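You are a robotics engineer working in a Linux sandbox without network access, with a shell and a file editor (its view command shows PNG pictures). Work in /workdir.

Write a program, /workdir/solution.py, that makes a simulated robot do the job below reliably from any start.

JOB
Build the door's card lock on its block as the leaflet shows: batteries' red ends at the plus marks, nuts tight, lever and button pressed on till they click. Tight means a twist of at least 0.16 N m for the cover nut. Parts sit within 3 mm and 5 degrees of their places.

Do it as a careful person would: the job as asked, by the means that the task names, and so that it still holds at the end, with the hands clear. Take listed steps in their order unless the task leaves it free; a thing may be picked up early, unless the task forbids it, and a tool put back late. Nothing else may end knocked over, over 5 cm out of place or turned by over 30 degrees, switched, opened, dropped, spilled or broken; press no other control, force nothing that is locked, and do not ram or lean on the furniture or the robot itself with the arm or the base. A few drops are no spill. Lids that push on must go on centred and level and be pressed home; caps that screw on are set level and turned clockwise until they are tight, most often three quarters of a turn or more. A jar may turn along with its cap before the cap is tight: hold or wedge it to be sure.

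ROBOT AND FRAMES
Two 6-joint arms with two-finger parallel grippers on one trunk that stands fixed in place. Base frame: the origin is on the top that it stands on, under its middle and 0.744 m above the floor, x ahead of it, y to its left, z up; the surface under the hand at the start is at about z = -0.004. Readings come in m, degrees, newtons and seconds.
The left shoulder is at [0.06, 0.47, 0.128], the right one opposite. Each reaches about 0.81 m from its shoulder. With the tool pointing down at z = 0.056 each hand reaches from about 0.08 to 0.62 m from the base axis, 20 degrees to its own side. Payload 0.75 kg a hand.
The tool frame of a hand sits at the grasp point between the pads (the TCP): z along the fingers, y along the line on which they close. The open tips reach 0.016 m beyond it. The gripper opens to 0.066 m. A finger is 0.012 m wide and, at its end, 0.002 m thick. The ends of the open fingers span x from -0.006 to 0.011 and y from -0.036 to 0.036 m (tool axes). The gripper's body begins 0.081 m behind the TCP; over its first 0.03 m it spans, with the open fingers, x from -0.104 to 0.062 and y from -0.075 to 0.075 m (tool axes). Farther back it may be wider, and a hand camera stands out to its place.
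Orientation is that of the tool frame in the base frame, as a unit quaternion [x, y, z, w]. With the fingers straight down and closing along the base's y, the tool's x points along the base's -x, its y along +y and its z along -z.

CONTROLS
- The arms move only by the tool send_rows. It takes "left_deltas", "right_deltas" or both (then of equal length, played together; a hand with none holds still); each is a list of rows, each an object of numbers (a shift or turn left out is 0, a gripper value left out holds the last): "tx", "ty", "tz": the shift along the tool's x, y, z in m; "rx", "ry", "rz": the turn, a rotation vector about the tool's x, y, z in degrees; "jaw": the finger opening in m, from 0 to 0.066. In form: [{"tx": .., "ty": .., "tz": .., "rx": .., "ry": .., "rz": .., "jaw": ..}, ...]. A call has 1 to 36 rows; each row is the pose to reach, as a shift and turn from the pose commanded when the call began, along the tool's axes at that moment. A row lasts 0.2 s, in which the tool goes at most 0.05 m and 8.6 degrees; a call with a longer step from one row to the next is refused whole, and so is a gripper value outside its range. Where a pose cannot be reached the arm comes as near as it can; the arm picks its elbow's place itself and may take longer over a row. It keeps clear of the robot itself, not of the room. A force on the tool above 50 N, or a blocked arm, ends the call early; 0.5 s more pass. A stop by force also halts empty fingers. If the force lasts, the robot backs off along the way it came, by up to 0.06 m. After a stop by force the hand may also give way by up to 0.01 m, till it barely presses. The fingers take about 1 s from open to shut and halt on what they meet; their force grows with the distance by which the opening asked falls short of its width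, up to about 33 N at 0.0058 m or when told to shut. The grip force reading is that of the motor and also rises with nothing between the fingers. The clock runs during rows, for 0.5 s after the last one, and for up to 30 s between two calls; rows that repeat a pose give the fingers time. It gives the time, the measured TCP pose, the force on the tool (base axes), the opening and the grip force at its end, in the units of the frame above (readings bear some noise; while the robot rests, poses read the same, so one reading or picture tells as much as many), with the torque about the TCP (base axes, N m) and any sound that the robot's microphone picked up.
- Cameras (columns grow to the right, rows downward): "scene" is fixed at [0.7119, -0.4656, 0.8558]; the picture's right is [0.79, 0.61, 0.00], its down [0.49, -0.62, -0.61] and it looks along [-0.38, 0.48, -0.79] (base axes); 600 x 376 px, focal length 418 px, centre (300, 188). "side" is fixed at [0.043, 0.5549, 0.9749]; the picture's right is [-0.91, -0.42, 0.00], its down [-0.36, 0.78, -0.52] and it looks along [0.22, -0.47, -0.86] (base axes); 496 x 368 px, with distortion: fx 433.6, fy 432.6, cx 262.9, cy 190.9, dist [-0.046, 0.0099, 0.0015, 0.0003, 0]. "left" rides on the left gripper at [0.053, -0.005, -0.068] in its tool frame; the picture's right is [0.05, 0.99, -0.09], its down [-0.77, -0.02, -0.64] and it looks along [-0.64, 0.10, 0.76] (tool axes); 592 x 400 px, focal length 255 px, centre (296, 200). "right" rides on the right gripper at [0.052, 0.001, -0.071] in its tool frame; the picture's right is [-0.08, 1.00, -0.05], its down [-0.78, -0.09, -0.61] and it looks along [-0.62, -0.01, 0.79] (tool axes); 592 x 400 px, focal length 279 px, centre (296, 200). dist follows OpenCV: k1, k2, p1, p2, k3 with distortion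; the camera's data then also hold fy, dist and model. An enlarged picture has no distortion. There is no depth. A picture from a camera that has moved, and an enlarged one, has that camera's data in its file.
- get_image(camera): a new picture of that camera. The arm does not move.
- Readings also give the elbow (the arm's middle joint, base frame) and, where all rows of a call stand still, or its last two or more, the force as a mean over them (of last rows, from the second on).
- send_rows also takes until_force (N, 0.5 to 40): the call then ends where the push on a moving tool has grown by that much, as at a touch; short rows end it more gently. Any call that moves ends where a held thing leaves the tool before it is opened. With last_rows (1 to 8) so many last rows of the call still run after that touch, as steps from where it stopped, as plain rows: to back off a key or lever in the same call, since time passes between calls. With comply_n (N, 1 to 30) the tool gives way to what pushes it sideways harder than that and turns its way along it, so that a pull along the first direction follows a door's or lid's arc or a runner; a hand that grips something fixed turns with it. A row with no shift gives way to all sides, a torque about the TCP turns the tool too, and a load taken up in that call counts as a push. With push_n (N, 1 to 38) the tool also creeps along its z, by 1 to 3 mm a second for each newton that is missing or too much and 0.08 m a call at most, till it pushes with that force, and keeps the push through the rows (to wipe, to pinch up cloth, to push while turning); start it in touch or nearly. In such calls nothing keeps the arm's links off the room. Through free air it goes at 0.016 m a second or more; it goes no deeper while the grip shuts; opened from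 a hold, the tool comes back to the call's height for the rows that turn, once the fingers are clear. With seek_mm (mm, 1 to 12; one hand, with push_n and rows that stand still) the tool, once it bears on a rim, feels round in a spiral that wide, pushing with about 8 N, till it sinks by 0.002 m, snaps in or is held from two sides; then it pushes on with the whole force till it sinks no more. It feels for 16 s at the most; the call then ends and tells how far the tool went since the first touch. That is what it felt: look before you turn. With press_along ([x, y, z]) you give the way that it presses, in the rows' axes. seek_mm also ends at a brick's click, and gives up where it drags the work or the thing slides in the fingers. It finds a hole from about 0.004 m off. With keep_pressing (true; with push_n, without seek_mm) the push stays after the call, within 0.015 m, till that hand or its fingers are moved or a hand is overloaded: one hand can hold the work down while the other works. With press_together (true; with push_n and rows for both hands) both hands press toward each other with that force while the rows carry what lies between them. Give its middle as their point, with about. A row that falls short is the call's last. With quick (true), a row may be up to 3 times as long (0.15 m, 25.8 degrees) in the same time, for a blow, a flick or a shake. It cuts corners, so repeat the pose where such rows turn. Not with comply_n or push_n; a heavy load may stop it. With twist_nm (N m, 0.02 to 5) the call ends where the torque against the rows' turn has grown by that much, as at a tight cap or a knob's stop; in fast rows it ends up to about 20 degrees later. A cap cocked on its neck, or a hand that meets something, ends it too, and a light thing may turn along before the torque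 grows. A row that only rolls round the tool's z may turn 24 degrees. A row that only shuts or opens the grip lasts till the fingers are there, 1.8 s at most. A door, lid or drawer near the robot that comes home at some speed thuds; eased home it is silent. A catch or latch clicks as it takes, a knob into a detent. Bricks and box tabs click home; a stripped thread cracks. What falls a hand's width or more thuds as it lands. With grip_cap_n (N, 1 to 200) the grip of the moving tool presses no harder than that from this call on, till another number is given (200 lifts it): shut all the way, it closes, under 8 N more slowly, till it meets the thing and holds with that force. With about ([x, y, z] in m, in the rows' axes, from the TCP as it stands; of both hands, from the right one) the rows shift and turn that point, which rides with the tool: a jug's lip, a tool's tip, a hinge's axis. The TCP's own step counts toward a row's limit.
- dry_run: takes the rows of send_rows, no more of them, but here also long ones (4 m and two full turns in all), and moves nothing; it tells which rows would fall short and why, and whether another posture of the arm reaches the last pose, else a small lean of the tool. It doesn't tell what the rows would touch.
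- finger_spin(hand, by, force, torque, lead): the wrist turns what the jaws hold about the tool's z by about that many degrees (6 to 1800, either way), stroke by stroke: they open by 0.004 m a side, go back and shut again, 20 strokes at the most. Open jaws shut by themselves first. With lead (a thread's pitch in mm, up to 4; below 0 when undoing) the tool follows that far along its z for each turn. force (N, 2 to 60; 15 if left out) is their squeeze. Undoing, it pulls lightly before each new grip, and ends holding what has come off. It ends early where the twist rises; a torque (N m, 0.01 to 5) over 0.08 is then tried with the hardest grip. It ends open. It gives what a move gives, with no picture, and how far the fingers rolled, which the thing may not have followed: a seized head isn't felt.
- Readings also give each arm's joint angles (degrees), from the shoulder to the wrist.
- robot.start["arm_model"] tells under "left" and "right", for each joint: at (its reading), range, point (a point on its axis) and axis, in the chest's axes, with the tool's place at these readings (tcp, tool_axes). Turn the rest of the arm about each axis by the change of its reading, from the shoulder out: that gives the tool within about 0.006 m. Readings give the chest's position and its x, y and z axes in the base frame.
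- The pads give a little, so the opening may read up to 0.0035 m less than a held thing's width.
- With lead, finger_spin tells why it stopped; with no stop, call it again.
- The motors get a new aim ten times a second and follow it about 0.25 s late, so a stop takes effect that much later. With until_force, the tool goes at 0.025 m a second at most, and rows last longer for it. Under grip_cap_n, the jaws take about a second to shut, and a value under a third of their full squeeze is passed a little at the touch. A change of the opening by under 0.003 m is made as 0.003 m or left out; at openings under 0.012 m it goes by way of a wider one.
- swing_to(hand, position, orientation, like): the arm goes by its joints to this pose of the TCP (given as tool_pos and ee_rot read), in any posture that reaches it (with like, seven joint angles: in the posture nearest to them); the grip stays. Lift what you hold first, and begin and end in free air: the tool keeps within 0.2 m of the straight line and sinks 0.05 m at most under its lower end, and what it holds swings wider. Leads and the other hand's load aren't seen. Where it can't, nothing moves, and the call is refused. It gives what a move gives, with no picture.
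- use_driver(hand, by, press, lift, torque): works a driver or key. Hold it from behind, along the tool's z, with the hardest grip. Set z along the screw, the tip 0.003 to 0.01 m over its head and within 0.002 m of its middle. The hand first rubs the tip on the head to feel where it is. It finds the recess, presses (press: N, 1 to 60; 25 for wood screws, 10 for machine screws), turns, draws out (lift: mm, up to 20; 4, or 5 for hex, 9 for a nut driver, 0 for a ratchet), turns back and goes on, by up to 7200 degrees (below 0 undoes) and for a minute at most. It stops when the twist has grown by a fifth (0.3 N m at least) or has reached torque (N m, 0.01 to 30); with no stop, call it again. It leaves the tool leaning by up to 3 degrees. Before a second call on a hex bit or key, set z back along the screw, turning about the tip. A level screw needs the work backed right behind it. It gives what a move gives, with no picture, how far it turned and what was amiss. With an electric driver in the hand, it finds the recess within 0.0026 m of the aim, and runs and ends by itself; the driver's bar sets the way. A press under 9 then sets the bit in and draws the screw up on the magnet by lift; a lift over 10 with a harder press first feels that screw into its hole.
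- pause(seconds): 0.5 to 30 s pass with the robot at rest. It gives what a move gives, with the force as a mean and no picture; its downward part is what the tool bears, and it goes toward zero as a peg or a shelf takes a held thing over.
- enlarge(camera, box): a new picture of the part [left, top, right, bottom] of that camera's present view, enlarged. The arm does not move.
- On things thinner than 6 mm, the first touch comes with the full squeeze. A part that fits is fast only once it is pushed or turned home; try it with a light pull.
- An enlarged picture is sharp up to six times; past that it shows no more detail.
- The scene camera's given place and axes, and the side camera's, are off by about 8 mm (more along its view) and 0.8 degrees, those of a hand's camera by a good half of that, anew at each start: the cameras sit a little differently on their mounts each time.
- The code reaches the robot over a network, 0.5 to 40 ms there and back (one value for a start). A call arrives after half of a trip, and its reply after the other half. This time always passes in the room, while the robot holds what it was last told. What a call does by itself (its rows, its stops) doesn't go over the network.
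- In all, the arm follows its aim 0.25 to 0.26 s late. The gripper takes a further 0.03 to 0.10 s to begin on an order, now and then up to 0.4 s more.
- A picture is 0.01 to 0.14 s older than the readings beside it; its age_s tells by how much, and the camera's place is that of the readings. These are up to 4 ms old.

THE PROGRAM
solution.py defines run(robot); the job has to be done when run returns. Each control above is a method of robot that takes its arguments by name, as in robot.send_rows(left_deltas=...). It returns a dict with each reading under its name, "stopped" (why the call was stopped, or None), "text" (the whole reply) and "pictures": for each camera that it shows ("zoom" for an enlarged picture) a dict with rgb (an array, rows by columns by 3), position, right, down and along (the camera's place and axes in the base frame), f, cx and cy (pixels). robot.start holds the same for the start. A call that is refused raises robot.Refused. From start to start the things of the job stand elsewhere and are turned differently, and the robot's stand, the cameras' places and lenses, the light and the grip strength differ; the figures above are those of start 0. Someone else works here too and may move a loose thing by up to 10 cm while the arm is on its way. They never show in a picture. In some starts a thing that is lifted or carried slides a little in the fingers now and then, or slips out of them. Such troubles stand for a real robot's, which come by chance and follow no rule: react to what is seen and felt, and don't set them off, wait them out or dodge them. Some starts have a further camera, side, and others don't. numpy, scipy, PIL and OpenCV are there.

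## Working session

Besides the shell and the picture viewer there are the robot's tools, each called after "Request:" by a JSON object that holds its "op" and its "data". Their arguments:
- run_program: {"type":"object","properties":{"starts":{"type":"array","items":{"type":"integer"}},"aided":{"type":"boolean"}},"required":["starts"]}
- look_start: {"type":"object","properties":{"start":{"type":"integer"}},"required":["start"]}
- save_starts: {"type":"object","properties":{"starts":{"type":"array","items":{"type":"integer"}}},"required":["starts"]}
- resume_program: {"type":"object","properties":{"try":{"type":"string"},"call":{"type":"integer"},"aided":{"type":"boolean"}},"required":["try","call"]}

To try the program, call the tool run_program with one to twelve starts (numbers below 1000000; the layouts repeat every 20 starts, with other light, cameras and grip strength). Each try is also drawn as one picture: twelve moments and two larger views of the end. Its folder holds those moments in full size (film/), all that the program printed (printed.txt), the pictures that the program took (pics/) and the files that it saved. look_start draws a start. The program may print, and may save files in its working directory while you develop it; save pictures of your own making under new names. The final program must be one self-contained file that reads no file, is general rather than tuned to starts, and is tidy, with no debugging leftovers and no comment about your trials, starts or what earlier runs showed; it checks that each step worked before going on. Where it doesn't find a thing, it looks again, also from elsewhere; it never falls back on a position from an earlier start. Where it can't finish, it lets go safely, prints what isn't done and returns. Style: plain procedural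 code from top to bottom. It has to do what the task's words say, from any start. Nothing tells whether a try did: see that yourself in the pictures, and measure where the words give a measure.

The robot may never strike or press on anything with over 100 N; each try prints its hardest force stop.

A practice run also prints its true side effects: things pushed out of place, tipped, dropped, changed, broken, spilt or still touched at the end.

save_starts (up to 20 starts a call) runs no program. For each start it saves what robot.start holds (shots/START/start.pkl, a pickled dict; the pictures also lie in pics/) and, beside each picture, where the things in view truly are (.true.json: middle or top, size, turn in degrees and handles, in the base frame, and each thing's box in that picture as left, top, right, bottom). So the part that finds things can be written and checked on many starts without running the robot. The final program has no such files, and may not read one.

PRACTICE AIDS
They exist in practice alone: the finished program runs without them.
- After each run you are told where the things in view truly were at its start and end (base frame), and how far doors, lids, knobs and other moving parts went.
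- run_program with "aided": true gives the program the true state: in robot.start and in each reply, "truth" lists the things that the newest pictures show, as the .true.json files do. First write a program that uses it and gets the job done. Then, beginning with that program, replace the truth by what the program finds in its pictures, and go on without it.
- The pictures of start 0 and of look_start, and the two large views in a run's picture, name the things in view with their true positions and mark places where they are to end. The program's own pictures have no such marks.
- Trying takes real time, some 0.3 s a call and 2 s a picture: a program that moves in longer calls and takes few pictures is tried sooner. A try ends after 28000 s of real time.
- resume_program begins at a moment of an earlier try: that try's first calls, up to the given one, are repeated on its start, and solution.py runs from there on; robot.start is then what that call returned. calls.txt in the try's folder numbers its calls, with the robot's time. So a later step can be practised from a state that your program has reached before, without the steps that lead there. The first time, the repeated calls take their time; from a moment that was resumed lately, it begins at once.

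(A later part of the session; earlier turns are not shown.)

View /workdir/v/a.png

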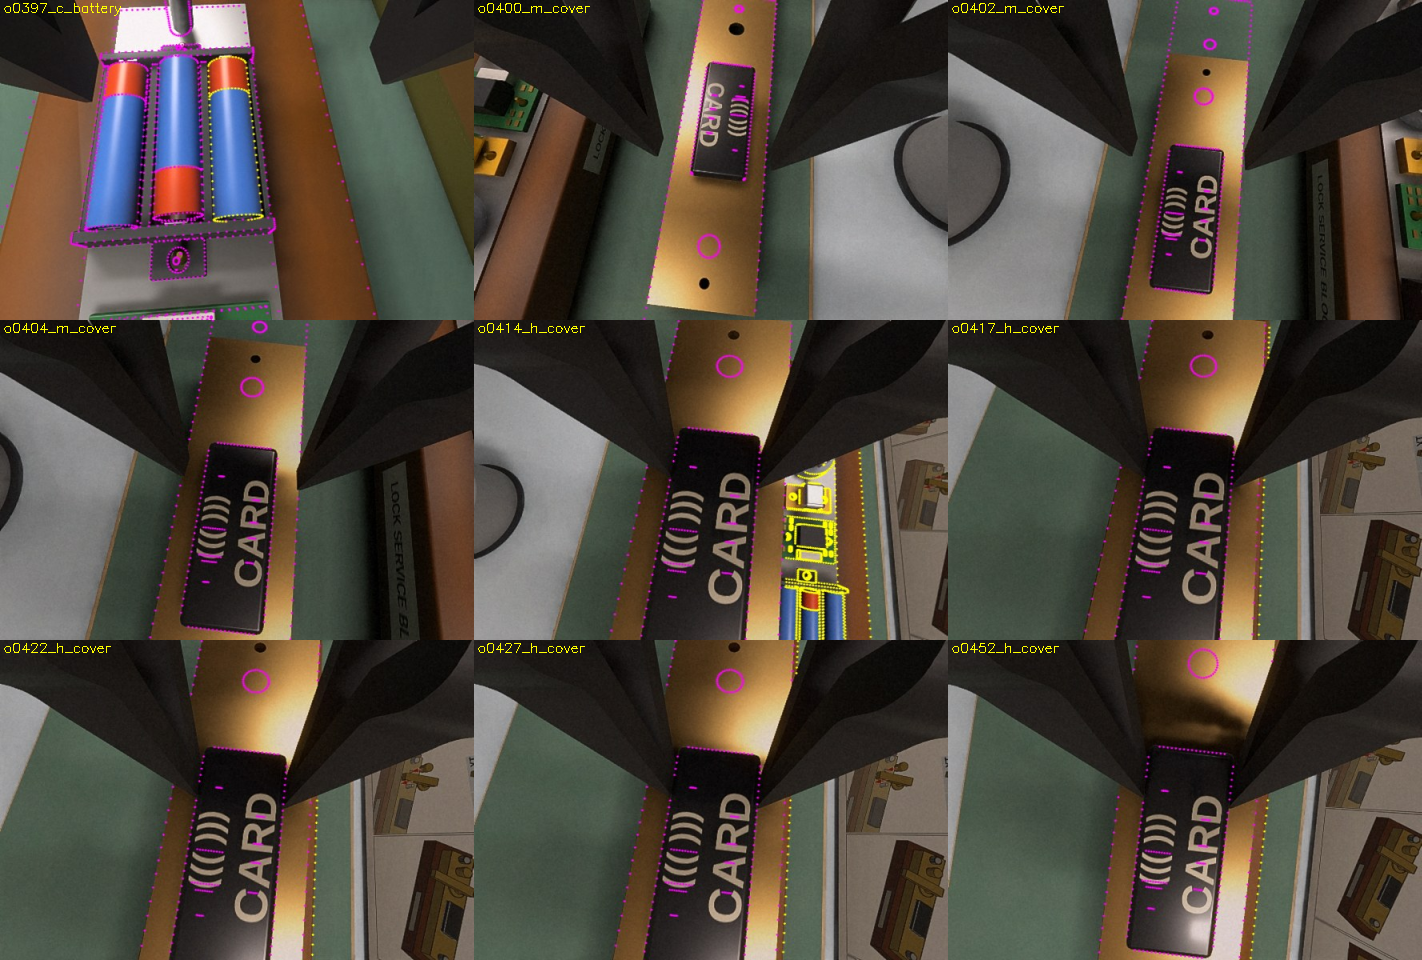

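```bash
cd /workdir && d=runs/053_start149; n=$(grep -n "TROUBLE" $d/log.txt | head -1 | cut -d: -f1); sed -n "$((n-42)),$((n+62))p" $d/log.txt | cut -c1-160
```

```text
[483 716s]   jaw 0.0 -> 49.7 tips -43.8 F [-8.4 -7.5  5.2]
[484 718s]   feel  err [-1.79 -2.61 -5.37 -0.49  0.78  0.1 ] F [-0.1  0.6 -6.2] z 33.4
[485 720s]   glide err [ 0.31 -2.04 -4.18 -0.46  0.54 -0.16] F [ 2.1  1.8 -3.7] z 70.5
[486 720s]  held share 0.87/0.88 open 49.7 moved [-0.59 -0.07 -0.79  0.46 -0.    0.16]
[487 726s]   travel right err [-0.45  0.99 -0.36  0.17 -0.14 -0.14] q [ 81.  30.  83. -10.  69. 126.] took 6
[488 726s]  held share 0.86/0.86 open 49.7 moved [ 0.01 -0.01 -0.01  0.1  -0.    0.1 ]
[489 728s]   glide err [-0.86  0.36  0.13  0.11 -0.13 -0.02] F [0.4 2.4 2.4] z 21.5
[490 730s]   feel  err [-0.18  0.72  1.6   0.19 -0.07  0.01] F [-1.7 -6.1  4.1] z 15.5
[491 731s]   relax moved [ 0.   -0.1  -0.1  -0.01  0.1   0.15] F [0.1 6.2 0.6]
[492 732s]   jaw 55.0 -> 54.7 tips -55.0 F [ 1.5  5.2 -1. ]
[493 734s]   feel  err [-1.16 -2.12 -0.22 -0.22  0.47  0.26] F [-0.9 -0.5 -4.4] z 29.4
[494 735s]   glide err [-0.16 -2.93 -0.72 -0.35  0.09  0.17] F [ 0.   1.8 -4.6] z 30.9
[496 737s]   glide err [0.14 0.12 2.85 0.25 0.02 0.  ] F [ 0.2  0.6 -5.5] z 66.1
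[496 737s] plan battery right w 14.0 tilt -8 direct q [76. 37. 76.  4. 74. 24.] cpu 0.4
[497 739s]   jaw 27.0 -> 26.6 tips -4.3 F [ 0.9 -0.5 -4.5]
[498 744s]   travel right err [ 0.6  -0.15 -2.54 -0.17  0.07  0.15] q [76. 34. 72.  3. 81. 25.] took 6
[499 744s]  measure battery True share 0.61 moved [-0.35  0.04 -0.06 -0.    0.    0.11] tilt 0.0 rest -0.1
[500 746s]   glide err [ 0.61  0.73  2.39 -0.01 -0.05 -0.12] F [0.9 1.6 3.3] z 36.8
[501 746s]  measure battery True share 0.58 moved [ 0.1  -0.05  0.21  0.   -0.    0.12] tilt 0.0 rest 0.2
[502 748s]   glide err [-0.44  1.06  0.89  0.09 -0.11 -0.04] F [1.1 2.  3.6] z 17.1
[503 749s]   glide err [-0.43  0.18 -0.91 -0.02  0.15  0.18] F [0.6 0.9 2.4] z 15.3
[504 750s]   jaw 0.0 -> 12.6 tips -55.1 F [1.3 4.2 4.9]
[505 753s]   feel  err [-0.46 -0.22 -0.37  0.11  0.01  0.1 ] F [ 0.2 -1.1 -5.7] z 26.5
[506 754s]   glide err [-0.43 -1.2  -0.57  0.14  0.12  0.36] F [-0.3 -0.3 -5.4] z 62.3
[507 754s]  held share 0.74/0.74 open 12.6 moved [-0.21 -0.    0.2  -0.01  0.02  0.08]
[508 762s]   travel right err [ 0.83  0.17  1.07  0.21 -0.03  0.08] q [ 50.  41.  50.   5.  83. 134.] took 7
[509 762s]  held share 0.73/0.74 open 12.6 moved [ 0.04 -0.02 -0.04 -0.    0.13 -0.  ]
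[509 762s]  lock share 0.55/0.55 trim [-0.47 -1.55 -0.62 -0.02 -0.04 -0.3 ]
[510 764s]   glide err [-0.88 -0.59 -0.32  0.17 -0.04 -0.49] F [1.8 2.4 3.4] z 95.6
[511 764s]  held share 0.82/0.83 open 12.6 moved [ 0.03  0.01 -0.03  0.01  0.12 -0.04]
[511 764s]  lock share 0.54/0.00 trim [ 0.17  0.14 -0.26 -0.   -0.   -0.03]
[512 766s]   glide err [-1.41 -1.15 -1.48 -0.6   0.42 -0.11] F [ -9.6 -12.6  -3.1] z 91.2
[513 768s]   glide err [ 0.01  0.37  0.73  0.08 -0.2   0.09] F [11.6 15.5  1.8] z 91.0
[514 770s]   feel  err [ 1.75 -0.09  0.92 -0.   -0.18  0.1 ] F [-5.4 -6.9  1.6] z 83.3
[515 772s]   jaw 19.0 -> 18.5 tips 13.3 F [-0.8  0.   2.8]
[516 774s]   feel  err [ 1.35  0.03 -0.99  0.09 -0.01 -0.31] F [ 0.9  1.  -5.5] z 96.2
[517 776s]   glide err [-1.04  0.42 -5.59 -0.2   0.34 -0.42] F [-5.7 -6.7 -3.8] z 117.6
[518 776s]  lock share 0.31/0.32 trim [0.14 0.15 0.36 0.07 0.01 0.  ]
[518 776s] SEATED battery share 0.34/0.43 score 0.43 off [-0.78  0.89 10.78 -0.01 -1.53 -0.05] False
[519 784s]   travel right err [ 0.91  1.69  4.09  0.17 -0.24 -0.08] q [57. 30. 58. -8. 79. 24.] took 8
[520 784s]  lock share 0.39/0.39 trim [ 0.22  0.54 -0.18  0.15  0.07  0.03]
[520 784s] SEATED battery share 0.16/0.63 score 0.63 off [-0.27  1.64 10.83 -0.03 -2.4  -1.22] False
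[520 784s] TROUBLE the battery does not sit as it should ['do_step', 'check_seated']
[520 784s] STEP 9 battery cpu 94
[520 784s] plan battery right w 14.0 tilt -8 direct q [ 51.  44.  49.   3.  83. 137.] cpu 0.3
[521 787s]   jaw 27.0 -> 27.0 tips 108.4 F [ 8.7 14.1  3.7]
[522 792s]   travel right err [-0.17 -0.86  1.47  0.12  0.01 -0.12] q [ 51.  44.  39.   3.  92. 137.] took 9
[523 792s]  measure battery True share 0.83 moved [ 0.49  0.98 -1.47  2.11  0.04  1.37] tilt 0.5 rest 58.2
[524 795s]   glide err [-0.63 -0.42 -1.25 -0.22 -0.23  0.47] F [12.3 16.   1.4] z 102.8
[525 795s]  measure battery True share 0.86 moved [ 0.39  0.03 -0.    0.51  0.02 -0.  ] tilt 0.1 rest 58.3
[526 797s]   glide err [ 0.17  1.22  3.85  0.58 -0.09 -0.01] F [ 9.2 12.5  0.8] z 89.3
[527 798s]   glide err [-0.21  0.74  0.75  0.36 -0.04 -0.04] F [1.7 2.2 4.9] z 86.2
[528 800s]   jaw 0.0 -> 12.6 tips 15.1 F [ 0.3 -0.1  3.7]
[529 802s]   feel  err [ 0.84  0.53 -0.7  -0.18 -0.18  0.02] F [-0.3 -0.8 -5.5] z 96.3
[530 804s]   glide err [ 0.79 -0.58 -2.8  -0.25  0.08 -0.05] F [-10.3 -13.1  -4.5] z 130.2
[531 804s]  held share 0.76/0.76 open 12.6 moved [ 0.07 -0.    0.16  0.    0.09 -0.02]
[532 806s]   travel right err [ 3.06  0.64 18.22  1.58 -1.05 -0.39] q [ 50.  40.  49.   5.  83. 135.] took 2
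[533 806s]  held share 0.64/0.67 open 12.6 moved [ 0.05  0.02 -0.18  0.02 -0.18 -0.15]
[533 806s]  lock share 0.23/0.19 trim [0. 0. 0. 0. 0. 0.]
[534 809s]   travel right err [ -0.74  -0.27 -13.01  -1.07   0.53   0.24] q [ 54.  34.  65.   4.  75. 138.] took 3
[535 809s]  held share 0.82/0.87 open 12.6 moved [-0.05  0.02 -0.1  -0.03 -0.41  0.23]
[535 809s]  lock share 0.22/0.27 trim [0. 0. 0. 0. 0. 0.]
[536 812s]   travel right err [-0.76 -0.   -2.84 -0.52  0.37 -0.13] q [ 57.  29.  72.   5.  73. 141.] took 3
[537 812s]  held share 0.81/0.84 open 12.6 moved [-0.07 -0.03  0.08 -0.01 -0.27  0.04]
[537 812s]  lock share 0.28/0.46 trim [16.03 -3.25 -0.17  0.48 -0.17  1.72]
[538 816s]   glide err [-0.08  0.06  2.85  0.28 -0.24  0.  ] F [-10.  -11.8  -3.9] z 111.4
[539 818s]   glide err [ 0.6  -1.16 -1.38  0.    0.05 -0.21] F [2.3 2.  2.5] z 95.2
[540 818s]  held share 0.74/0.76 open 12.6 moved [ 0.01 -0.06 -0.05 -0.01 -0.13  0.07]
[540 818s]  lock share 0.46/0.00 trim [-0.37 -0.11 -0.07 -0.01  0.01  0.  ]
[541 820s]   glide err [-0.76  0.   -2.59 -0.16  0.15 -0.05] F [4.5 6.3 3.5] z 90.7
[542 821s]   glide err [-0.72 -0.88 -0.99 -0.2   0.4   0.03] F [-0.3 -0.6  1.4] z 89.9
[543 823s]   glide err [0.36 0.52 2.24 0.06 0.2  0.37] F [-0.9 -0.8 -5.5] z 98.7
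[544 825s]   glide err [ 0.53 -0.61  1.82  0.03 -0.17  0.29] F [10.3 13.   0.5] z 95.1
[545 827s]   glide err [-0.28 -1.74 -2.41 -0.5   0.    0.16] F [-1.3 -2.7  1.3] z 88.5
[546 829s]   glide err [-1.14  1.42 -1.17  0.17 -0.07 -0.03] F [-0.6  1.  -5.9] z 95.3
[547 830s]   glide err [-1.08 -0.26  1.52 -0.01  0.17 -0.02] F [10.7 13.8  0. ] z 94.8
[548 832s]   glide err [ 0.45 -0.26  1.53  0.28  0.02  0.09] F [1.2 2.2 2.9] z 92.4
[549 834s]   feel  err [ 1.07  0.97  1.52  0.23 -0.19 -0.1 ] F [2.4 1.8 5.5] z 84.5
[550 836s]   feel  err [-0.41  0.44 -0.9  -0.01 -0.04  0.2 ] F [-0.1  0.1  3.8] z 83.2
[551 837s]   PRESS 2 err [-0.81  0.43 -0.51 -0.23  0.05  0.03] F [0.3 0.2 7.2]
[552 838s]   relax moved [ 0.    0.    0.1   0.14  0.03 -0.11] F [-3.6 -4.6 -2. ]
[553 839s]   jaw 19.0 -> 18.5 tips 12.9 F [-4.7 -5.  -2.5]
[554 841s]   feel  err [ 0.59  0.52  1.02  0.12 -0.17  0.12] F [ 2.1  3.9 -4.3] z 97.8
[555 843s]   glide err [ 0.68 -0.11 -0.27  0.33 -0.32 -0.21] F [-1.1  0.9 -5.3] z 122.5
[556 843s]  lock share 0.34/0.37 trim [-0.26 -0.   -0.16  0.03 -0.   -0.49]
[556 843s] SEATED battery share 0.37/0.84 score 0.84 off [ 0.29  0.97  7.56  0.   -0.64  0.5 ] False
[557 846s]   jaw 3.0 -> 3.2 tips 54.2 F [-1.5 -1.2 -4.9]
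[558 847s]   travel right err [ 0.48  0.57 -0.12 -0.11  0.01 -0.03] q [ 50.  34.  63.  10.  71. 133.] took 2
[559 847s]  lock share 0.26/0.38 trim [-14.77   1.38   0.38   0.04  -0.05  -1.35]
[560 850s]   glide err [-0.16  0.98  1.37  0.1  -0.15 -0.2 ] F [-4.9 -4.3 -0.7] z 99.9
[561 852s]   glide err [ 0.63 -0.03 -0.13  0.1  -0.06  0.27] F [-8.1 -8.1 -1.9] z 98.4
[562 854s]   feel  err [-0.8   0.06 -0.65 -0.11  0.21  0.03] F [1.3 1.9 3.7] z 86.9
[563 855s]   PRESS 8 err [-0.38  0.46 -0.45  0.08 -0.03  0.08] F [-2.2 -2.6 15.5]
[564 856s]   relax moved [-0.09  0.1   0.2   0.14  0.   -0.12] F [-1.2 -2.7  0.8]
[565 858s]   feel  err [-0.48 -0.02  0.37 -0.18  0.18  0.17] F [ 1.2  1.6 -5.1] z 98.9
[566 860s]   glide err [ 0.34 -1.02 -1.24 -0.19  0.38  0.05] F [-10.5 -12.8  -2.6] z 97.3
[567 862s]   glide err [-0.25 -0.21  0.05 -0.3  -0.19 -0.04] F [ 9.2 11.3 -0.1] z 98.6
[568 865s]   feel  err [ 0.73  0.33  0.45 -0.01 -0.16  0.05] F [2.4 2.3 3.9] z 88.0
[569 867s]   PRESS 16 err [ 0.04  0.06 -0.54  0.1   0.21  0.04] F [ 0.8 -0.8 25.5]
[570 868s]   relax moved [ 0.01  0.2   0.4   0.14  0.01 -0.01] F [-2.7 -2.4 -1.1]
[571 870s]   feel  err [-0.44  0.29  2.06  0.25 -0.27  0.15] F [ 2.2  2.8 -4.2] z 100.6
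[572 872s]   glide err [-0.09  0.26  0.67  0.23 -0.19 -0.17] F [10.  11.3  0.7] z 99.2
[573 875s]   feel  err [0.17 0.41 0.96 0.1  0.14 0.02] F [0.8 1.3 3.5] z 88.5
[574 877s]   PRESS 16 err [ 0.29  0.02 -0.54  0.21  0.08 -0.03] F [-0.1  0.4 27.3]
[575 878s]   relax moved [-0.1   0.1   0.4   0.07  0.07  0.  ] F [-1.9 -1.6  0.5]
```

```bash
cd /workdir && ls && cp -r src src_ctx13 && cat src/i_work.py
```

```text
data
dev
mc
pics
runs
shots
solution.py
src
src_ctx10
src_ctx11
src_ctx12
src_ctx4
src_ctx6
src_ctx8
src_ctx9
start0
v

# ---------------------------------------------------------------- taking and putting parts

def lose(item, pose):
    item['pose'], item['step'], item['last seen'] = None, None, middle_of(item['kind'], pose)


def take_hold(work, item, goal):
    """Grips a part with the hand and hold that suit its goal.  Gives that arm, and where it is to put the part."""
    kind = item['kind']
    for _ in range(4):
        before, plan = item['pose'], plan_move(work, item, goal)
        if plan:
            arm, grip, hold, stop = plan
            take_turn(work, arm)
            arm['jaw'] = approach(arm, before @ hold, grip['width'], obstacles(work, [item]))[1]
            work['holds'].append(before @ hold)
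            travel(work, arm, lifted(before @ hold, PICK_RISE))
        else:
            arm = work['arms']['left' if before[1, 3] > 0 else 'right']
            look_from_elsewhere(work, arm, middle_of(kind, before))
        score = measure(work, arm, item)
        if not score:
            lose(item, before)
            raise Trouble(f'the {kind} is not where it was')
        if plan and close_to(before @ hold, item['pose'] @ hold, 10 * MM, 8):
            break
    else:
        raise Trouble(f'no hand can take the {kind} as it lies')
    top = carry(item['pose'], body_of(item)['points'])[:, 2].max() - carry(item['pose'] @ hold, (0, 0, FINGER_TIP))[2]
    glide(arm, lifted(item['pose'] @ hold, top + 8 * MM))
    before = item['pose']
    if not measure(work, arm, item, score) or np.linalg.norm(gap(before @ hold, item['pose'] @ hold)[:3]) > 4 * MM:
        raise Trouble(f'the {kind} has moved')
    settle(arm, item['pose'] @ hold, 1.0 * MM, 0.006)
    set_jaw(arm, 0, FULL_GRIP if stop is goal or 'weight' in PARTS[kind] else LIGHT_GRIP)
    in_hand, pinch = inverse(tool_at(arm)) @ item['pose'], carry(inverse(hold), grip['at'])
    in_hand = shift(0, -carry(in_hand, grip['at'])[1], 0) @ in_hand
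    arm['held'] = {'item': item, 'pose': in_hand, 'pinch': pinch, 'width': grip['width']}
    check_grip(arm)
    return arm, stop


def held_down(arm):
    return arm['force'][2] < -14 - arm['load']


def lift_off(work, arm):
    """Lifts the part that was just gripped, unless it is caught.  The spindle is first turned square with the hole of its stand."""
    item, careful = arm['held']['item'], 12 * MM
    if np.linalg.norm(carry(inverse(work['board']), item['pose'][:3, 3])[:2] / MM - SPINDLE_STAND) < 12:
        item['pose'] = nearest_turn(item['kind'], frame(work['board'][:3, :3], item['pose'][:3, 3]), item['pose'])
        glide(arm, item['pose'] @ inverse(arm['held']['pose']), free=False)
        careful = 24 * MM
    start, arm['load'] = tool_at(arm), PARTS[item['kind']].get('weight', 0)
    for height, pace in ((careful, 0.005), (PICK_RISE, 0.012)):
        if glide(arm, lifted(start, height), pace, free=height > careful)['stopped'] or held_down(arm):
            glide(arm, start, 0.005, free=False)
            raise Trouble(f"the {item['kind']} is caught")
    measure_held(arm, held_picture(arm))


def check_grip(arm):
    if not -4.5 * MM < arm['opening'] - arm['held']['width'] < 2.5 * MM:
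        raise Trouble(f"the {arm['held']['item']['kind']} is not in the fingers as it should be")


def held_picture(arm, also=()):
    """A picture of the part in the fingers, and of some further points."""
    points = carry(tool_at(arm) @ arm['held']['pose'], body_of(arm['held']['item'])['points'])
    return snap(arm, np.vstack([around(points, 8 * MM), *also]))


def measure_held(arm, picture):
    """Updates the pose of the part in the fingers from a picture.  That it has swung or slid is believed only where that fits clearly better."""
    check_grip(arm)
    held, eye, screens = arm['held'], inverse(arm['mount']), [finger_screen(arm)]
    body, expected = body_of(held['item']), eye @ held['pose']
    closing, pinch = eye[:3, 1], carry(eye, held['pinch']) - expected[:3, 3]
    seen, share, _ = fit([picture], body, expected, screens, 2.2 * MM + 0.02 * body['radius'], stiffness(0.7, 0.5, 0.8, 1.2, closing, pinch))
    for slide, count in ((0.7, 8), (7, 16)):
        other = fit_widely(picture, body, expected, screens, 4 * MM, stiffness(slide, 0.6, 12, 1.5, closing, pinch), count)
        seen, share = other if other[1] > 1.1 * share + 0.02 else (seen, share)
    if share < 0.5 * SURE[held['item']['kind']]:
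        raise Trouble(f"the {held['item']['kind']} can't be made out in the fingers")
    held['pose'] = arm['mount'] @ seen


def lock_shape(work):
    """The block with the parts that are on it so far, in the block's frame."""
    back = inverse(work['block'])
    return joined([(BLOCK, np.eye(4))] + [(body_of(item), back @ item['pose']) for item in work['items'] if item['step']])


def measure_lock(work, arm, picture, spread, loose=None):
    """Trims the arm's reckoning, which may be off by about spread (mm), so that it agrees with a picture of the lock.

    The held part or a loose one may hide some of it.  Says whether the lock was made out."""
    screens, lock, camera = [finger_screen(arm)], lock_shape(work), camera_at(arm)
    if arm['held']:
        screens.append((body_of(arm['held']['item']), inverse(arm['mount']) @ arm['held']['pose'], 1.5 * MM))
    if loose:
        screens.append((body_of(loose), inverse(camera) @ loose['pose'], 1.5 * MM))
    expected, tool = inverse(camera) @ work['block'], inverse(arm['mount'])[:3, 3]
    prior = stiffness(spread, spread, 0.2 * spread, 0.15 * spread, camera[2, :3], tool - expected[:3, 3])
    seen, share, _ = fit([picture], lock, expected, screens, (1 + spread) * MM, prior)
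    if spread > 1:
        below = expected @ shift(carry(inverse(expected), tool) * (1, 1, 0))
        turned = [below @ turn(EZ, yaw) @ inverse(below) @ expected for yaw in np.arange(-6, 7, 1.5)]
        pushed = [fit([picture], lock, pose, screens, 2.5 * MM, prior) for _, pose in search(picture, lock, turned, below, 20 * MM, MM, screens)]
        seen, share, _ = max([(seen, share, 0.07), *((pose, part, 0) for pose, part, _ in pushed)], key=lambda f: f[1] + f[2])
    if share > 0.3:
        arm['trim'] = work['block'] @ inverse(seen) @ inverse(camera) @ arm['trim']
    return share > 0.3


def follow_block(work, arm):
    """Where the trim is too large to be the arm's error, takes it that the block has been pushed."""
    back, here = inverse(arm['trim']), tool_at(arm)[:3, 3]
    push = shift((carry(back, here) - here) * (1, 1, 0) + here) @ turn(EZ, heading(back[:3, 0])) @ shift(-here)
    if np.linalg.norm(carry(push, here) - here) > 3 * MM or abs(heading(push[:3, 0])) > 1:
        work['block'], arm['trim'] = push @ work['block'], push @ arm['trim']
        for item in work['items']:
            if item['step']:
                item['pose'] = push @ item['pose']


def goal_of(work, step):
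    """Where a step's part belongs, given how the part that carries it has come to sit."""
    pose = work['block'] @ step['seat']
    for item in work['items']:
        if item['step'] and item['kind'] == step.get('on'):
            meant = work['block'] @ item['step']['seat']
            pose = nearest_turn(item['kind'], item['pose'], meant) @ inverse(meant) @ pose
    return dict(step, pose=pose)


def let_go(arm, height):
    """Opens the fingers a little, or more if one catches, and takes the hand up."""
    held = arm['held']
    held['item']['pose'], arm['held'], arm['load'] = tool_at(arm) @ held['pose'], None, 0
    for wider in (0, 10 * MM, 20 * MM):
        set_jaw(arm, held['width'] + PARTS[held['item']['kind']].get('release gap', RELEASE_GAP) + wider)
        start = tool_at(arm)
        glide(arm, lifted(start, 14 * MM), 0.005, free=False)
        if arm['force'][2] > -8 or gap(start, tool_at(arm))[2] > 5 * MM:
            break
        glide(arm, start, 0.005, free=False)
    else:
        raise Trouble(f"the fingers won't come off the {held['item']['kind']}")
    glide(arm, lifted(start, height), 0.008)


def seat_for_held(work, arm, goal):
    """The pose in which to put down the held part, or None.  The fingers may come a little nearer to things than was planned."""
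    held = arm['held']
    return best_seat(work, arm, held['item'], goal, inverse(held['pose']) @ shift(0, 0, -2 * MM), held['width'] - 2 * MM)[1]


def clings(arm, held):
    """Whether a part that was held and let go is seen to hang on one of the pads."""
    kind, body, eye, screens = held['item']['kind'], body_of(held['item']), inverse(arm['mount']), [finger_screen(arm)]
    picture = snap(arm, around(carry(tool_at(arm) @ held['pose'], body['points']), 12 * MM))
    poses = [eye @ shift(0, side * (arm['opening'] - held['width']) / 2, 0) @ held['pose'] for side in (1, -1)]
    fits = [fit([picture], body, pose, screens, 2.5 * MM, stiffness(1.5, 1.5, 5, 5))[0] for pose in poses]
    return max(support(picture, body, pose, screens) for pose in fits) > 0.8 * SURE[kind]


def put_down(work, arm, stop):
    """Stands the held part on a free spot.  One that clings to a pad is wiped off against the ground."""
    held, seat = arm['held'], seat_for_held(work, arm, stop)
    if seat is None:
        raise Trouble(f"the {held['item']['kind']} can't be put down as it is held")
    travel(work, arm, lifted(seat @ inverse(held['pose']), stop['hover']))
    with contextlib.suppress(Trouble):
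        measure_held(arm, held_picture(arm))
    glide(arm, lifted(seat @ inverse(held['pose']), 6 * MM))
    glide(arm, lifted(seat @ inverse(held['pose']), -1.5 * MM), 0.003, free=False)
    relax(arm)
    item, down = held['item'], tool_at(arm)
    let_go(arm, 16 * MM)
    item['pose'] = rested(work, item['kind'], seat @ lean(EZ, stop['pose'][:3, 2] @ seat[:3, :3]))
    for _ in range(5):
        if not clings(arm, held):
            break
        glide(arm, lifted(down, -3 * MM), 0.004, free=False)
        set_jaw(arm, arm['jaw'] + 3 * MM)
        glide(arm, lifted(down, 16 * MM), 0.005, free=False)
    glide(arm, lifted(down, PICK_RISE), 0.008)


def over_seat(arm, seat, height):
    """The tool's pose that has the held part at a height over its seat."""
    pose = arm['held']['pose']
    if PARTS[arm['held']['item']['kind']]['period'] == 0:
        pose = nearest_turn(arm['held']['item']['kind'], pose, inverse(tool_at(arm)) @ seat)
    return seat @ shift(0, 0, height) @ inverse(pose)


def offset_from(arm, seat):
    """Where the held part's foot is in its seat's frame."""
    return (inverse(seat) @ tool_at(arm) @ arm['held']['pose'])[:3, 3]


def look_at_seat(work, arm, seat, spread):
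    picture = held_picture(arm, [around(seat[:3, 3], 35 * MM)])
    measure_held(arm, picture)
    return measure_lock(work, arm, picture, spread)


def come_over(work, arm, goal, seat):
    """Takes the held part over its seat, with the arm's reckoning trimmed there or, if the part hides the lock, beside it."""
    for aside in (0, 50, 80)[goal.get('first_view', 0):]:
        travel(work, arm, shift(goal['hover'] * EZ - aside * MM * work['block'][:3, 1]) @ seat @ inverse(arm['held']['pose']))
        if look_at_seat(work, arm, seat, 3):
            if aside:
                glide(arm, over_seat(arm, seat, goal['hover']))
            return
    raise Trouble("the lock can't be made out")


def enter(work, arm, seat, entry, above, bite, play):
    """Lines the held part up by eye from above the height at which it meets a pin or hole, and lowers it past that height.

    Where it sits up, it is tried again, and then a little to each side."""
    closing = tool_at(arm)[:3, 1]
    for along, across in ((0, 0), (0, 0), (1, 0), (-1, 0), (0, 1), (0, -1), (2, 0), (-2, 0)):
        aim = shift(play * (along * np.cross(closing, EZ) + across * closing)) @ seat
        glide(arm, over_seat(arm, aim, entry + above))
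        look_at_seat(work, arm, seat, 0.6)
        for shares in ((0.6, 0.3), (1, 0.6, 0.3), (1, 0.6, 0.3)):
            for share in shares:
                glide(arm, over_seat(arm, aim, entry + share * above), 0.004)
            if np.linalg.norm(offset_from(arm, aim)[:2]) < 1.4 * play:
                break
        glide(arm, over_seat(arm, aim, entry - bite - 3.5 * MM), 0.003, free=False)
        check_grip(arm)
        if offset_from(arm, seat)[2] < entry - bite:
            return
    raise Trouble(f"the {arm['held']['item']['kind']} won't go into its place")


def insert(work, arm, goal):
    """Brings the held part over its place and lowers it till it sits.  Gives the pose that it is to have.

    What goes on the spindle meets it as that stands, and is then turned square with the block."""
    held, leaning, play, arm['clicked'] = arm['held'], seat_for_held(work, arm, goal), goal.get('play', 0.9 * MM), False
    if leaning is None:
        raise Trouble(f"the {goal['kind']} can't be put in as it is held")
    seat = squared(goal['kind'], leaning)
    held['pose'] = held['pose'] @ inverse(leaning) @ seat
    come_over(work, arm, goal, seat)
    enter(work, arm, seat, goal['entry'], 8 * MM, goal.get('bite', 3.5 * MM), play)
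    if 'then' in goal:
        enter(work, arm, seat, goal['then'], 4 * MM, 9 * MM, play)
    if goal.get('on') == 'spindle':
        seat = frame(nearest_turn(goal['kind'], work['block'] @ goal['seat'], seat)[:3, :3], seat[:3, 3])
    if goal['forces']:
        home = over_seat(arm, seat, max(work['block'][2, 3] + goal.get('lowest', -1) - tip_height(over_seat(arm, seat, 0)), 0))
        if gap(home, tool_at(arm))[2] > 0 or 'lowest' not in goal:
            glide(arm, home, 0.006, free=False)
            bear_down(arm, home, goal['forces'], -4 * MM if goal.get('clicks') else 1.2 * MM)
    return seat


def bear_down(arm, goal, forces, within, most=39):
    """Presses harder and harder, till something clicks, the tool is within so much of a pose's height or the force reads most, and eases off.

    Gives how high over that pose the tool was at the hardest."""
    def push(force):
        return press(arm, shift(0, 0, min(gap(goal, tool_at(arm))[2], 0)) @ goal, force + arm['load'])['stopped']

    for force in forces:
        stopped, height = push(force), gap(goal, tool_at(arm))[2]
        if stopped or arm['clicked'] or np.linalg.norm(arm['force']) > most or height < within:
            break
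    if arm['clicked']:
        send(arm, [{'tz': 0}] * 15)
        push(2.5 - arm['load'])
    else:
        relax(arm)
    return height


def pressing_poses(work, item):
    """The handiest arm for pressing on a part that is on the lock, and its tool's poses with the fingertips on each spot, once that is home."""
    (spots, yaws), options = PARTS[item['kind']]['top'], []
    things = obstacles(work, [other for other in work['items'] if other['kind'] in (item['kind'], 'holder')])
    spots = np.c_[carry(item['pose'], spots)[:, :2], carry(work['block'] @ item['step']['seat'], spots)[:, 2]]
    for arm, yaw, tilt in itertools.product(work['arms'].values(), yaws, range(-24, 25, 8)):
        facing = turn(EZ, heading(item['pose'][:3, 0]) + yaw) @ turn(EY, tilt) @ DOWN @ shift(5 * MM * np.sign(tilt) - PAD_MIDDLE, 0, -FINGER_TIP)
        poses = [shift(spot) @ facing for spot in spots]
        effort = max(strain(arm, pose, 35 * MM) for pose in poses) + np.abs(joints_for(arm, poses[0]) - arm['q']).max() / 200 + 2 * arm['parked']
        options.append((effort, functools.partial(squeeze, arm, poses[0], 3 * MM, things), (arm, poses)))
    choice = cheapest(options)[1]
    if choice is None:
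        raise Trouble(f"the {item['kind']} can't be pressed")
    return choice


def tamp(work, item, most):
    """Presses a part home with the nearly shut fingertips, spot by spot, till the force reads most.

    Gives the arm that did it, and whether the part clicked or, if it is not one that clicks, was felt to be down at both ends."""
    (arm, poses), clicks, heights = pressing_poses(work, item), item['step'].get('clicks'), []
    take_turn(work, arm)
    set_jaw(arm, 3 * MM)
    travel(work, arm, shift(0, 0, 25 * MM) @ poses[0])
    measure_lock(work, arm, snap(arm, around(item['pose'][:3, 3], 60 * MM)), 2)
    for goal in poses:
        settle(arm, shift(0, 0, 12 * MM) @ goal, 1.2 * MM)
        arm['clicked'] = False
        glide(arm, shift(0, 0, 1 * MM) @ goal, 0.004, free=False)
        heights.append(bear_down(arm, goal, (8, 16, 23, 29, 34, 38, 42)[bool(heights):], -5 * MM if clicks else 0.8 * MM, most))
        glide(arm, shift(0, 0, 12 * MM) @ goal, 0.005, free=False)
        if clicks and arm['clicked']:
            break
    arm['jaw'] = OPEN
    glide(arm, lifted(poses[0], 35 * MM))
    return arm, arm['clicked'] if clicks else all(-3.5 * MM < height < 2 * MM for height in heights[1:])


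def stroke(arm, centre, free_run, twist, running):
    """Grips a nut and turns it about its axis, as far as the wrist goes or till it is tight.  Gives the most twist that it took.

    The steps shorten as the degrees of free run are used up and as the twist grows.  running collects the readings while it runs easily."""
    set_jaw(arm, 0)
    start, end = shift(-centre) @ tool_at(arm), 161 - arm['sense'] * arm['q'][5]
    turned, most = 0, 0
    while turned < end - 2 and most < TWIST_AIM and arm['opening'] > 15 * MM:
        by = np.clip((free_run - turned) / 9, 18, 165) if max(twist, most) < 0.06 else max((TWIST_AIM - twist) / 0.016, 3)
        angles = ramp(turned, min(turned + by, end), 7)
        poses = [shift(centre - EZ * NUT_PITCH * a / 360) @ turn(EZ, -a) @ start for a in angles]
        if follow(arm, [joints_for(arm, pose) for pose in poses], free=False)['stopped']:
            break
        turned, twist = angles[-1], twist_on(arm, 0) - np.median(running)
        if twist > 0.06:
            twist = twist_on(arm, 3) - np.median(running)
        if twist > 0.08:
            most, end = max(most, twist), min(end, turned + 60)
        else:
            running.append(twist_on(arm, 0))
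    return most


def reach_back(work, arm, item):
    """Opens the fingers from a nut, winds the wrist back and sets them round the nut where it is now seen."""
    grip = PARTS['nut']['grips'][0]
    set_jaw(arm, grip['width'] + 18 * MM)
    if arm['lost']:
        regain_track(arm)
    roll(arm, -165 - arm['sense'] * arm['q'][5])
    camera = camera_at(arm)
    picture = snap(arm, around(middle_of('nut', item['pose']), 25 * MM))
    seen, share, _ = max((fit([picture], body_of(item), inverse(camera) @ item['pose'] @ turn(EZ, by), [finger_screen(arm)], 3 * MM,
                              stiffness(3, 1, 10, 0.3, camera[2, :3])) for by in (0, *PARTS['nut']['twins'])), key=lambda f: f[1])
    if share < 0.35:
        raise Trouble('the nut is not on its stud')
    item['pose'] = frame(item['pose'][:3, :3], (camera @ seen)[:3, 3])
    hold = hold_pose(grip, heading(-tool_at(arm)[:3, 0]), 0)
    settle(arm, shift(item['pose'][:3, 3] + 1 * MM * EZ) @ hold, 1.0 * MM)
    relax(arm)


def tighten(work, arm, seat):
    """Screws the held nut down its stud till it is tight, at first under a light push, and takes the hand off it."""
    item, in_hand, running, twists = arm['held']['item'], arm['held']['pose'], [0.04, 0.05], [0]
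    item['pose'], arm['held'], arm['load'] = seat @ shift(offset_from(arm, seat)), None, -3
    for _ in range(15):
        height = item['pose'][2, 3] - seat[2, 3]
        twists.append(stroke(arm, item['pose'][:3, 3], height / NUT_PITCH * 360, twists[-1], running))
        if arm['load']:
            item['pose'], arm['load'] = frame(seat[:3, :3], (tool_at(arm) @ in_hand)[:3, 3]), 0
            relax(arm)
        else:
            item['pose'] = shift(0, 0, -np.clip(height, 0, 0.8 * NUT_PITCH)) @ item['pose']
        if twists[-1] >= TWIST_AIM or sum(twist > TWIST_LEAST for twist in twists) == 3:
            set_jaw(arm, OPEN)
            glide(arm, lifted(tool_at(arm), 40 * MM), 0.008, free=False)
            return
        reach_back(work, arm, item)
    raise Trouble("the nut won't get tight")


def measure_seated(work, arm, item, seat, droops):
    """Looks at a part that was put into the lock at a seat (block frame).  Gives a score for the sighting, and its pose in that frame."""
    body = body_of(item)
    picture = snap(arm, around(carry(work['block'] @ seat, body['points']), 25 * MM))
    item['pose'] = work['block'] @ seat
    measure_lock(work, arm, picture, 1.5, item)
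    follow_block(work, arm)
    camera, seat = camera_at(arm), work['block'] @ seat
    screens, eye, up = screens_for(work, arm, seat[:3, 3], [item]), inverse(camera), camera[2, :3]
    home = fit([picture], body, eye @ seat, screens, 2 * MM, stiffness(0.6, 0.4, 4, 0.7, up))[:2]
    amiss = [shift(0, 0, z * MM) for z in (2, 6, 10)] + [turn(EX, by) for by in droops]
    other = max((fit_widely(picture, body, eye @ seat @ off, screens, 2 * MM, stiffness(1.2, 3, 6, 4, up)) for off in amiss), key=lambda f: f[1])
    seen = other[0] if other[1] > 1.12 * home[1] + 0.03 else home[0]
    return likeness(picture, item['kind'], seen, screens), squared(item['kind'], inverse(work['block']) @ camera @ seen)


def check_seated(work, arm, item, step, seat):
    """Books a part as fitted if it is seen to sit at a seat (block frame), at the latest from another side."""
    kind, item['step'], best = item['kind'], None, (0, seat)
    slack, enough = 2.5 if 'top' in PARTS[kind] else 1, SURE[kind] * (0.3 if step.get('faint') else 0.5)
    for again in (False, True):
        if again:
            look_from_elsewhere(work, arm, middle_of(kind, work['block'] @ seat))
        score, pose = measure_seated(work, arm, item, seat, step.get('droops', ()))
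        off = gap(seat, nearest_turn(kind, pose, seat))
        sits = np.linalg.norm(off[:3] / (1, 1, slack)) < 2.6 * MM * slack ** 0.5 and np.linalg.norm(off[3:]) < np.radians(4.5 * slack)
        if sits and score > max(enough, 0.6 * best[0]):
            item['pose'], item['step'] = work['block'] @ shift(0, 0, -off[2]) @ pose, step
            return
        best = max(best, (score, pose), key=lambda sighting: sighting[0])
    item['pose'] = work['block'] @ best[1]
    if best[0] < enough:
        lose(item, item['pose'])
    raise Trouble(f'the {kind} does not sit as it should')


def next_part(work, step, goal):
    """The part to use for a step: the one that it was begun with, or else the handiest loose one, from the right.  Lost ones are sought."""
    items = [item for item in work['items'] if item['kind'] == step['kind'] and (item['step'] is None or item['step'] is step)]
    lost = next((item for item in items if item['pose'] is None), None)
    if lost:
        find_parts(work, lost['last seen'])
    items = [item for item in items if item['pose'] is not None]
    if not items:
        raise Trouble(f"no {step['kind']} was found")
    return min(items, key=lambda item: (np.linalg.norm(gap(item['pose'], goal['pose'])[:3]) > 40 * MM,
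                                        best_move(work, item, holds_on(work, item, item['pose']), goal)[0] > 9, item['pose'][1, 3]))


def bring(work, item, goal):
    """Takes a part to its goal, by way of free spots if need be, and keeps hold of it.  Gives the arm and the part's due pose."""
    for _ in range(5):
        arm, stop = take_hold(work, item, goal)
        if item['kind'] == 'nut' and np.linalg.norm(item['pose'][:3, 3] - goal['pose'][:3, 3]) < 7 * MM:
            return arm, goal['pose']
        lift_off(work, arm)
        if stop is goal:
            return arm, insert(work, arm, goal)
        put_down(work, arm, stop)
    raise Trouble(f"the {item['kind']} can't be brought to its place")


def do_step(work, step):
    """Fits one part, and makes sure that it sits."""
    goal = goal_of(work, step)
    item = next_part(work, step, goal)
    item['step'] = None
    arm, seat = bring(work, item, goal)
    if step['kind'] == 'nut':
        tighten(work, arm, seat)
    else:
        let_go(arm, max(goal['hover'], 40 * MM))
    seat = inverse(work['block']) @ seat
    check_seated(work, arm, item, step, seat)
    if 'top' not in PARTS[step['kind']] or step.get('clicks') and arm['clicked']:
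        return
    for most in (36, 41, 46, 46):
        arm, home = tamp(work, item, most)
        check_seated(work, arm, item, step, seat)
        if home:
            return
    raise Trouble(f"the {item['kind']} won't go home")


def clear_hand(work, arm):
    """After trouble, stands what the hand still holds on a free spot, unless it is caught, and takes the hand up."""
    held = arm['held']
    if held:
        set_jaw(arm, 0)
    start = tool_at(arm)
    if held and arm['opening'] > 4 * MM and (start @ held['pose'])[2, 3] > held['item']['pose'][2, 3] + 6 * MM:
        rise(arm, 45 * MM)
        for spot in () if held_down(arm) else free_spots(work, held['item']) + [held['item']['pose']]:
            stop = {'pose': spot, 'hover': 30 * MM}
            if seat_for_held(work, arm, stop) is not None:
                return put_down(work, arm, stop)
        glide(arm, start, 0.005, free=False)
    if held:
        lose(held['item'], tool_at(arm) @ held['pose'])
        arm['held'], arm['load'] = None, 0
    if tool_at(arm)[2, 3] < work['block'][2, 3] + 0.09:
        set_jaw(arm, arm['opening'] + (10 * MM if arm['jaw'] < arm['opening'] - 2 * MM else 0))
        rise(arm, 45 * MM)
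```

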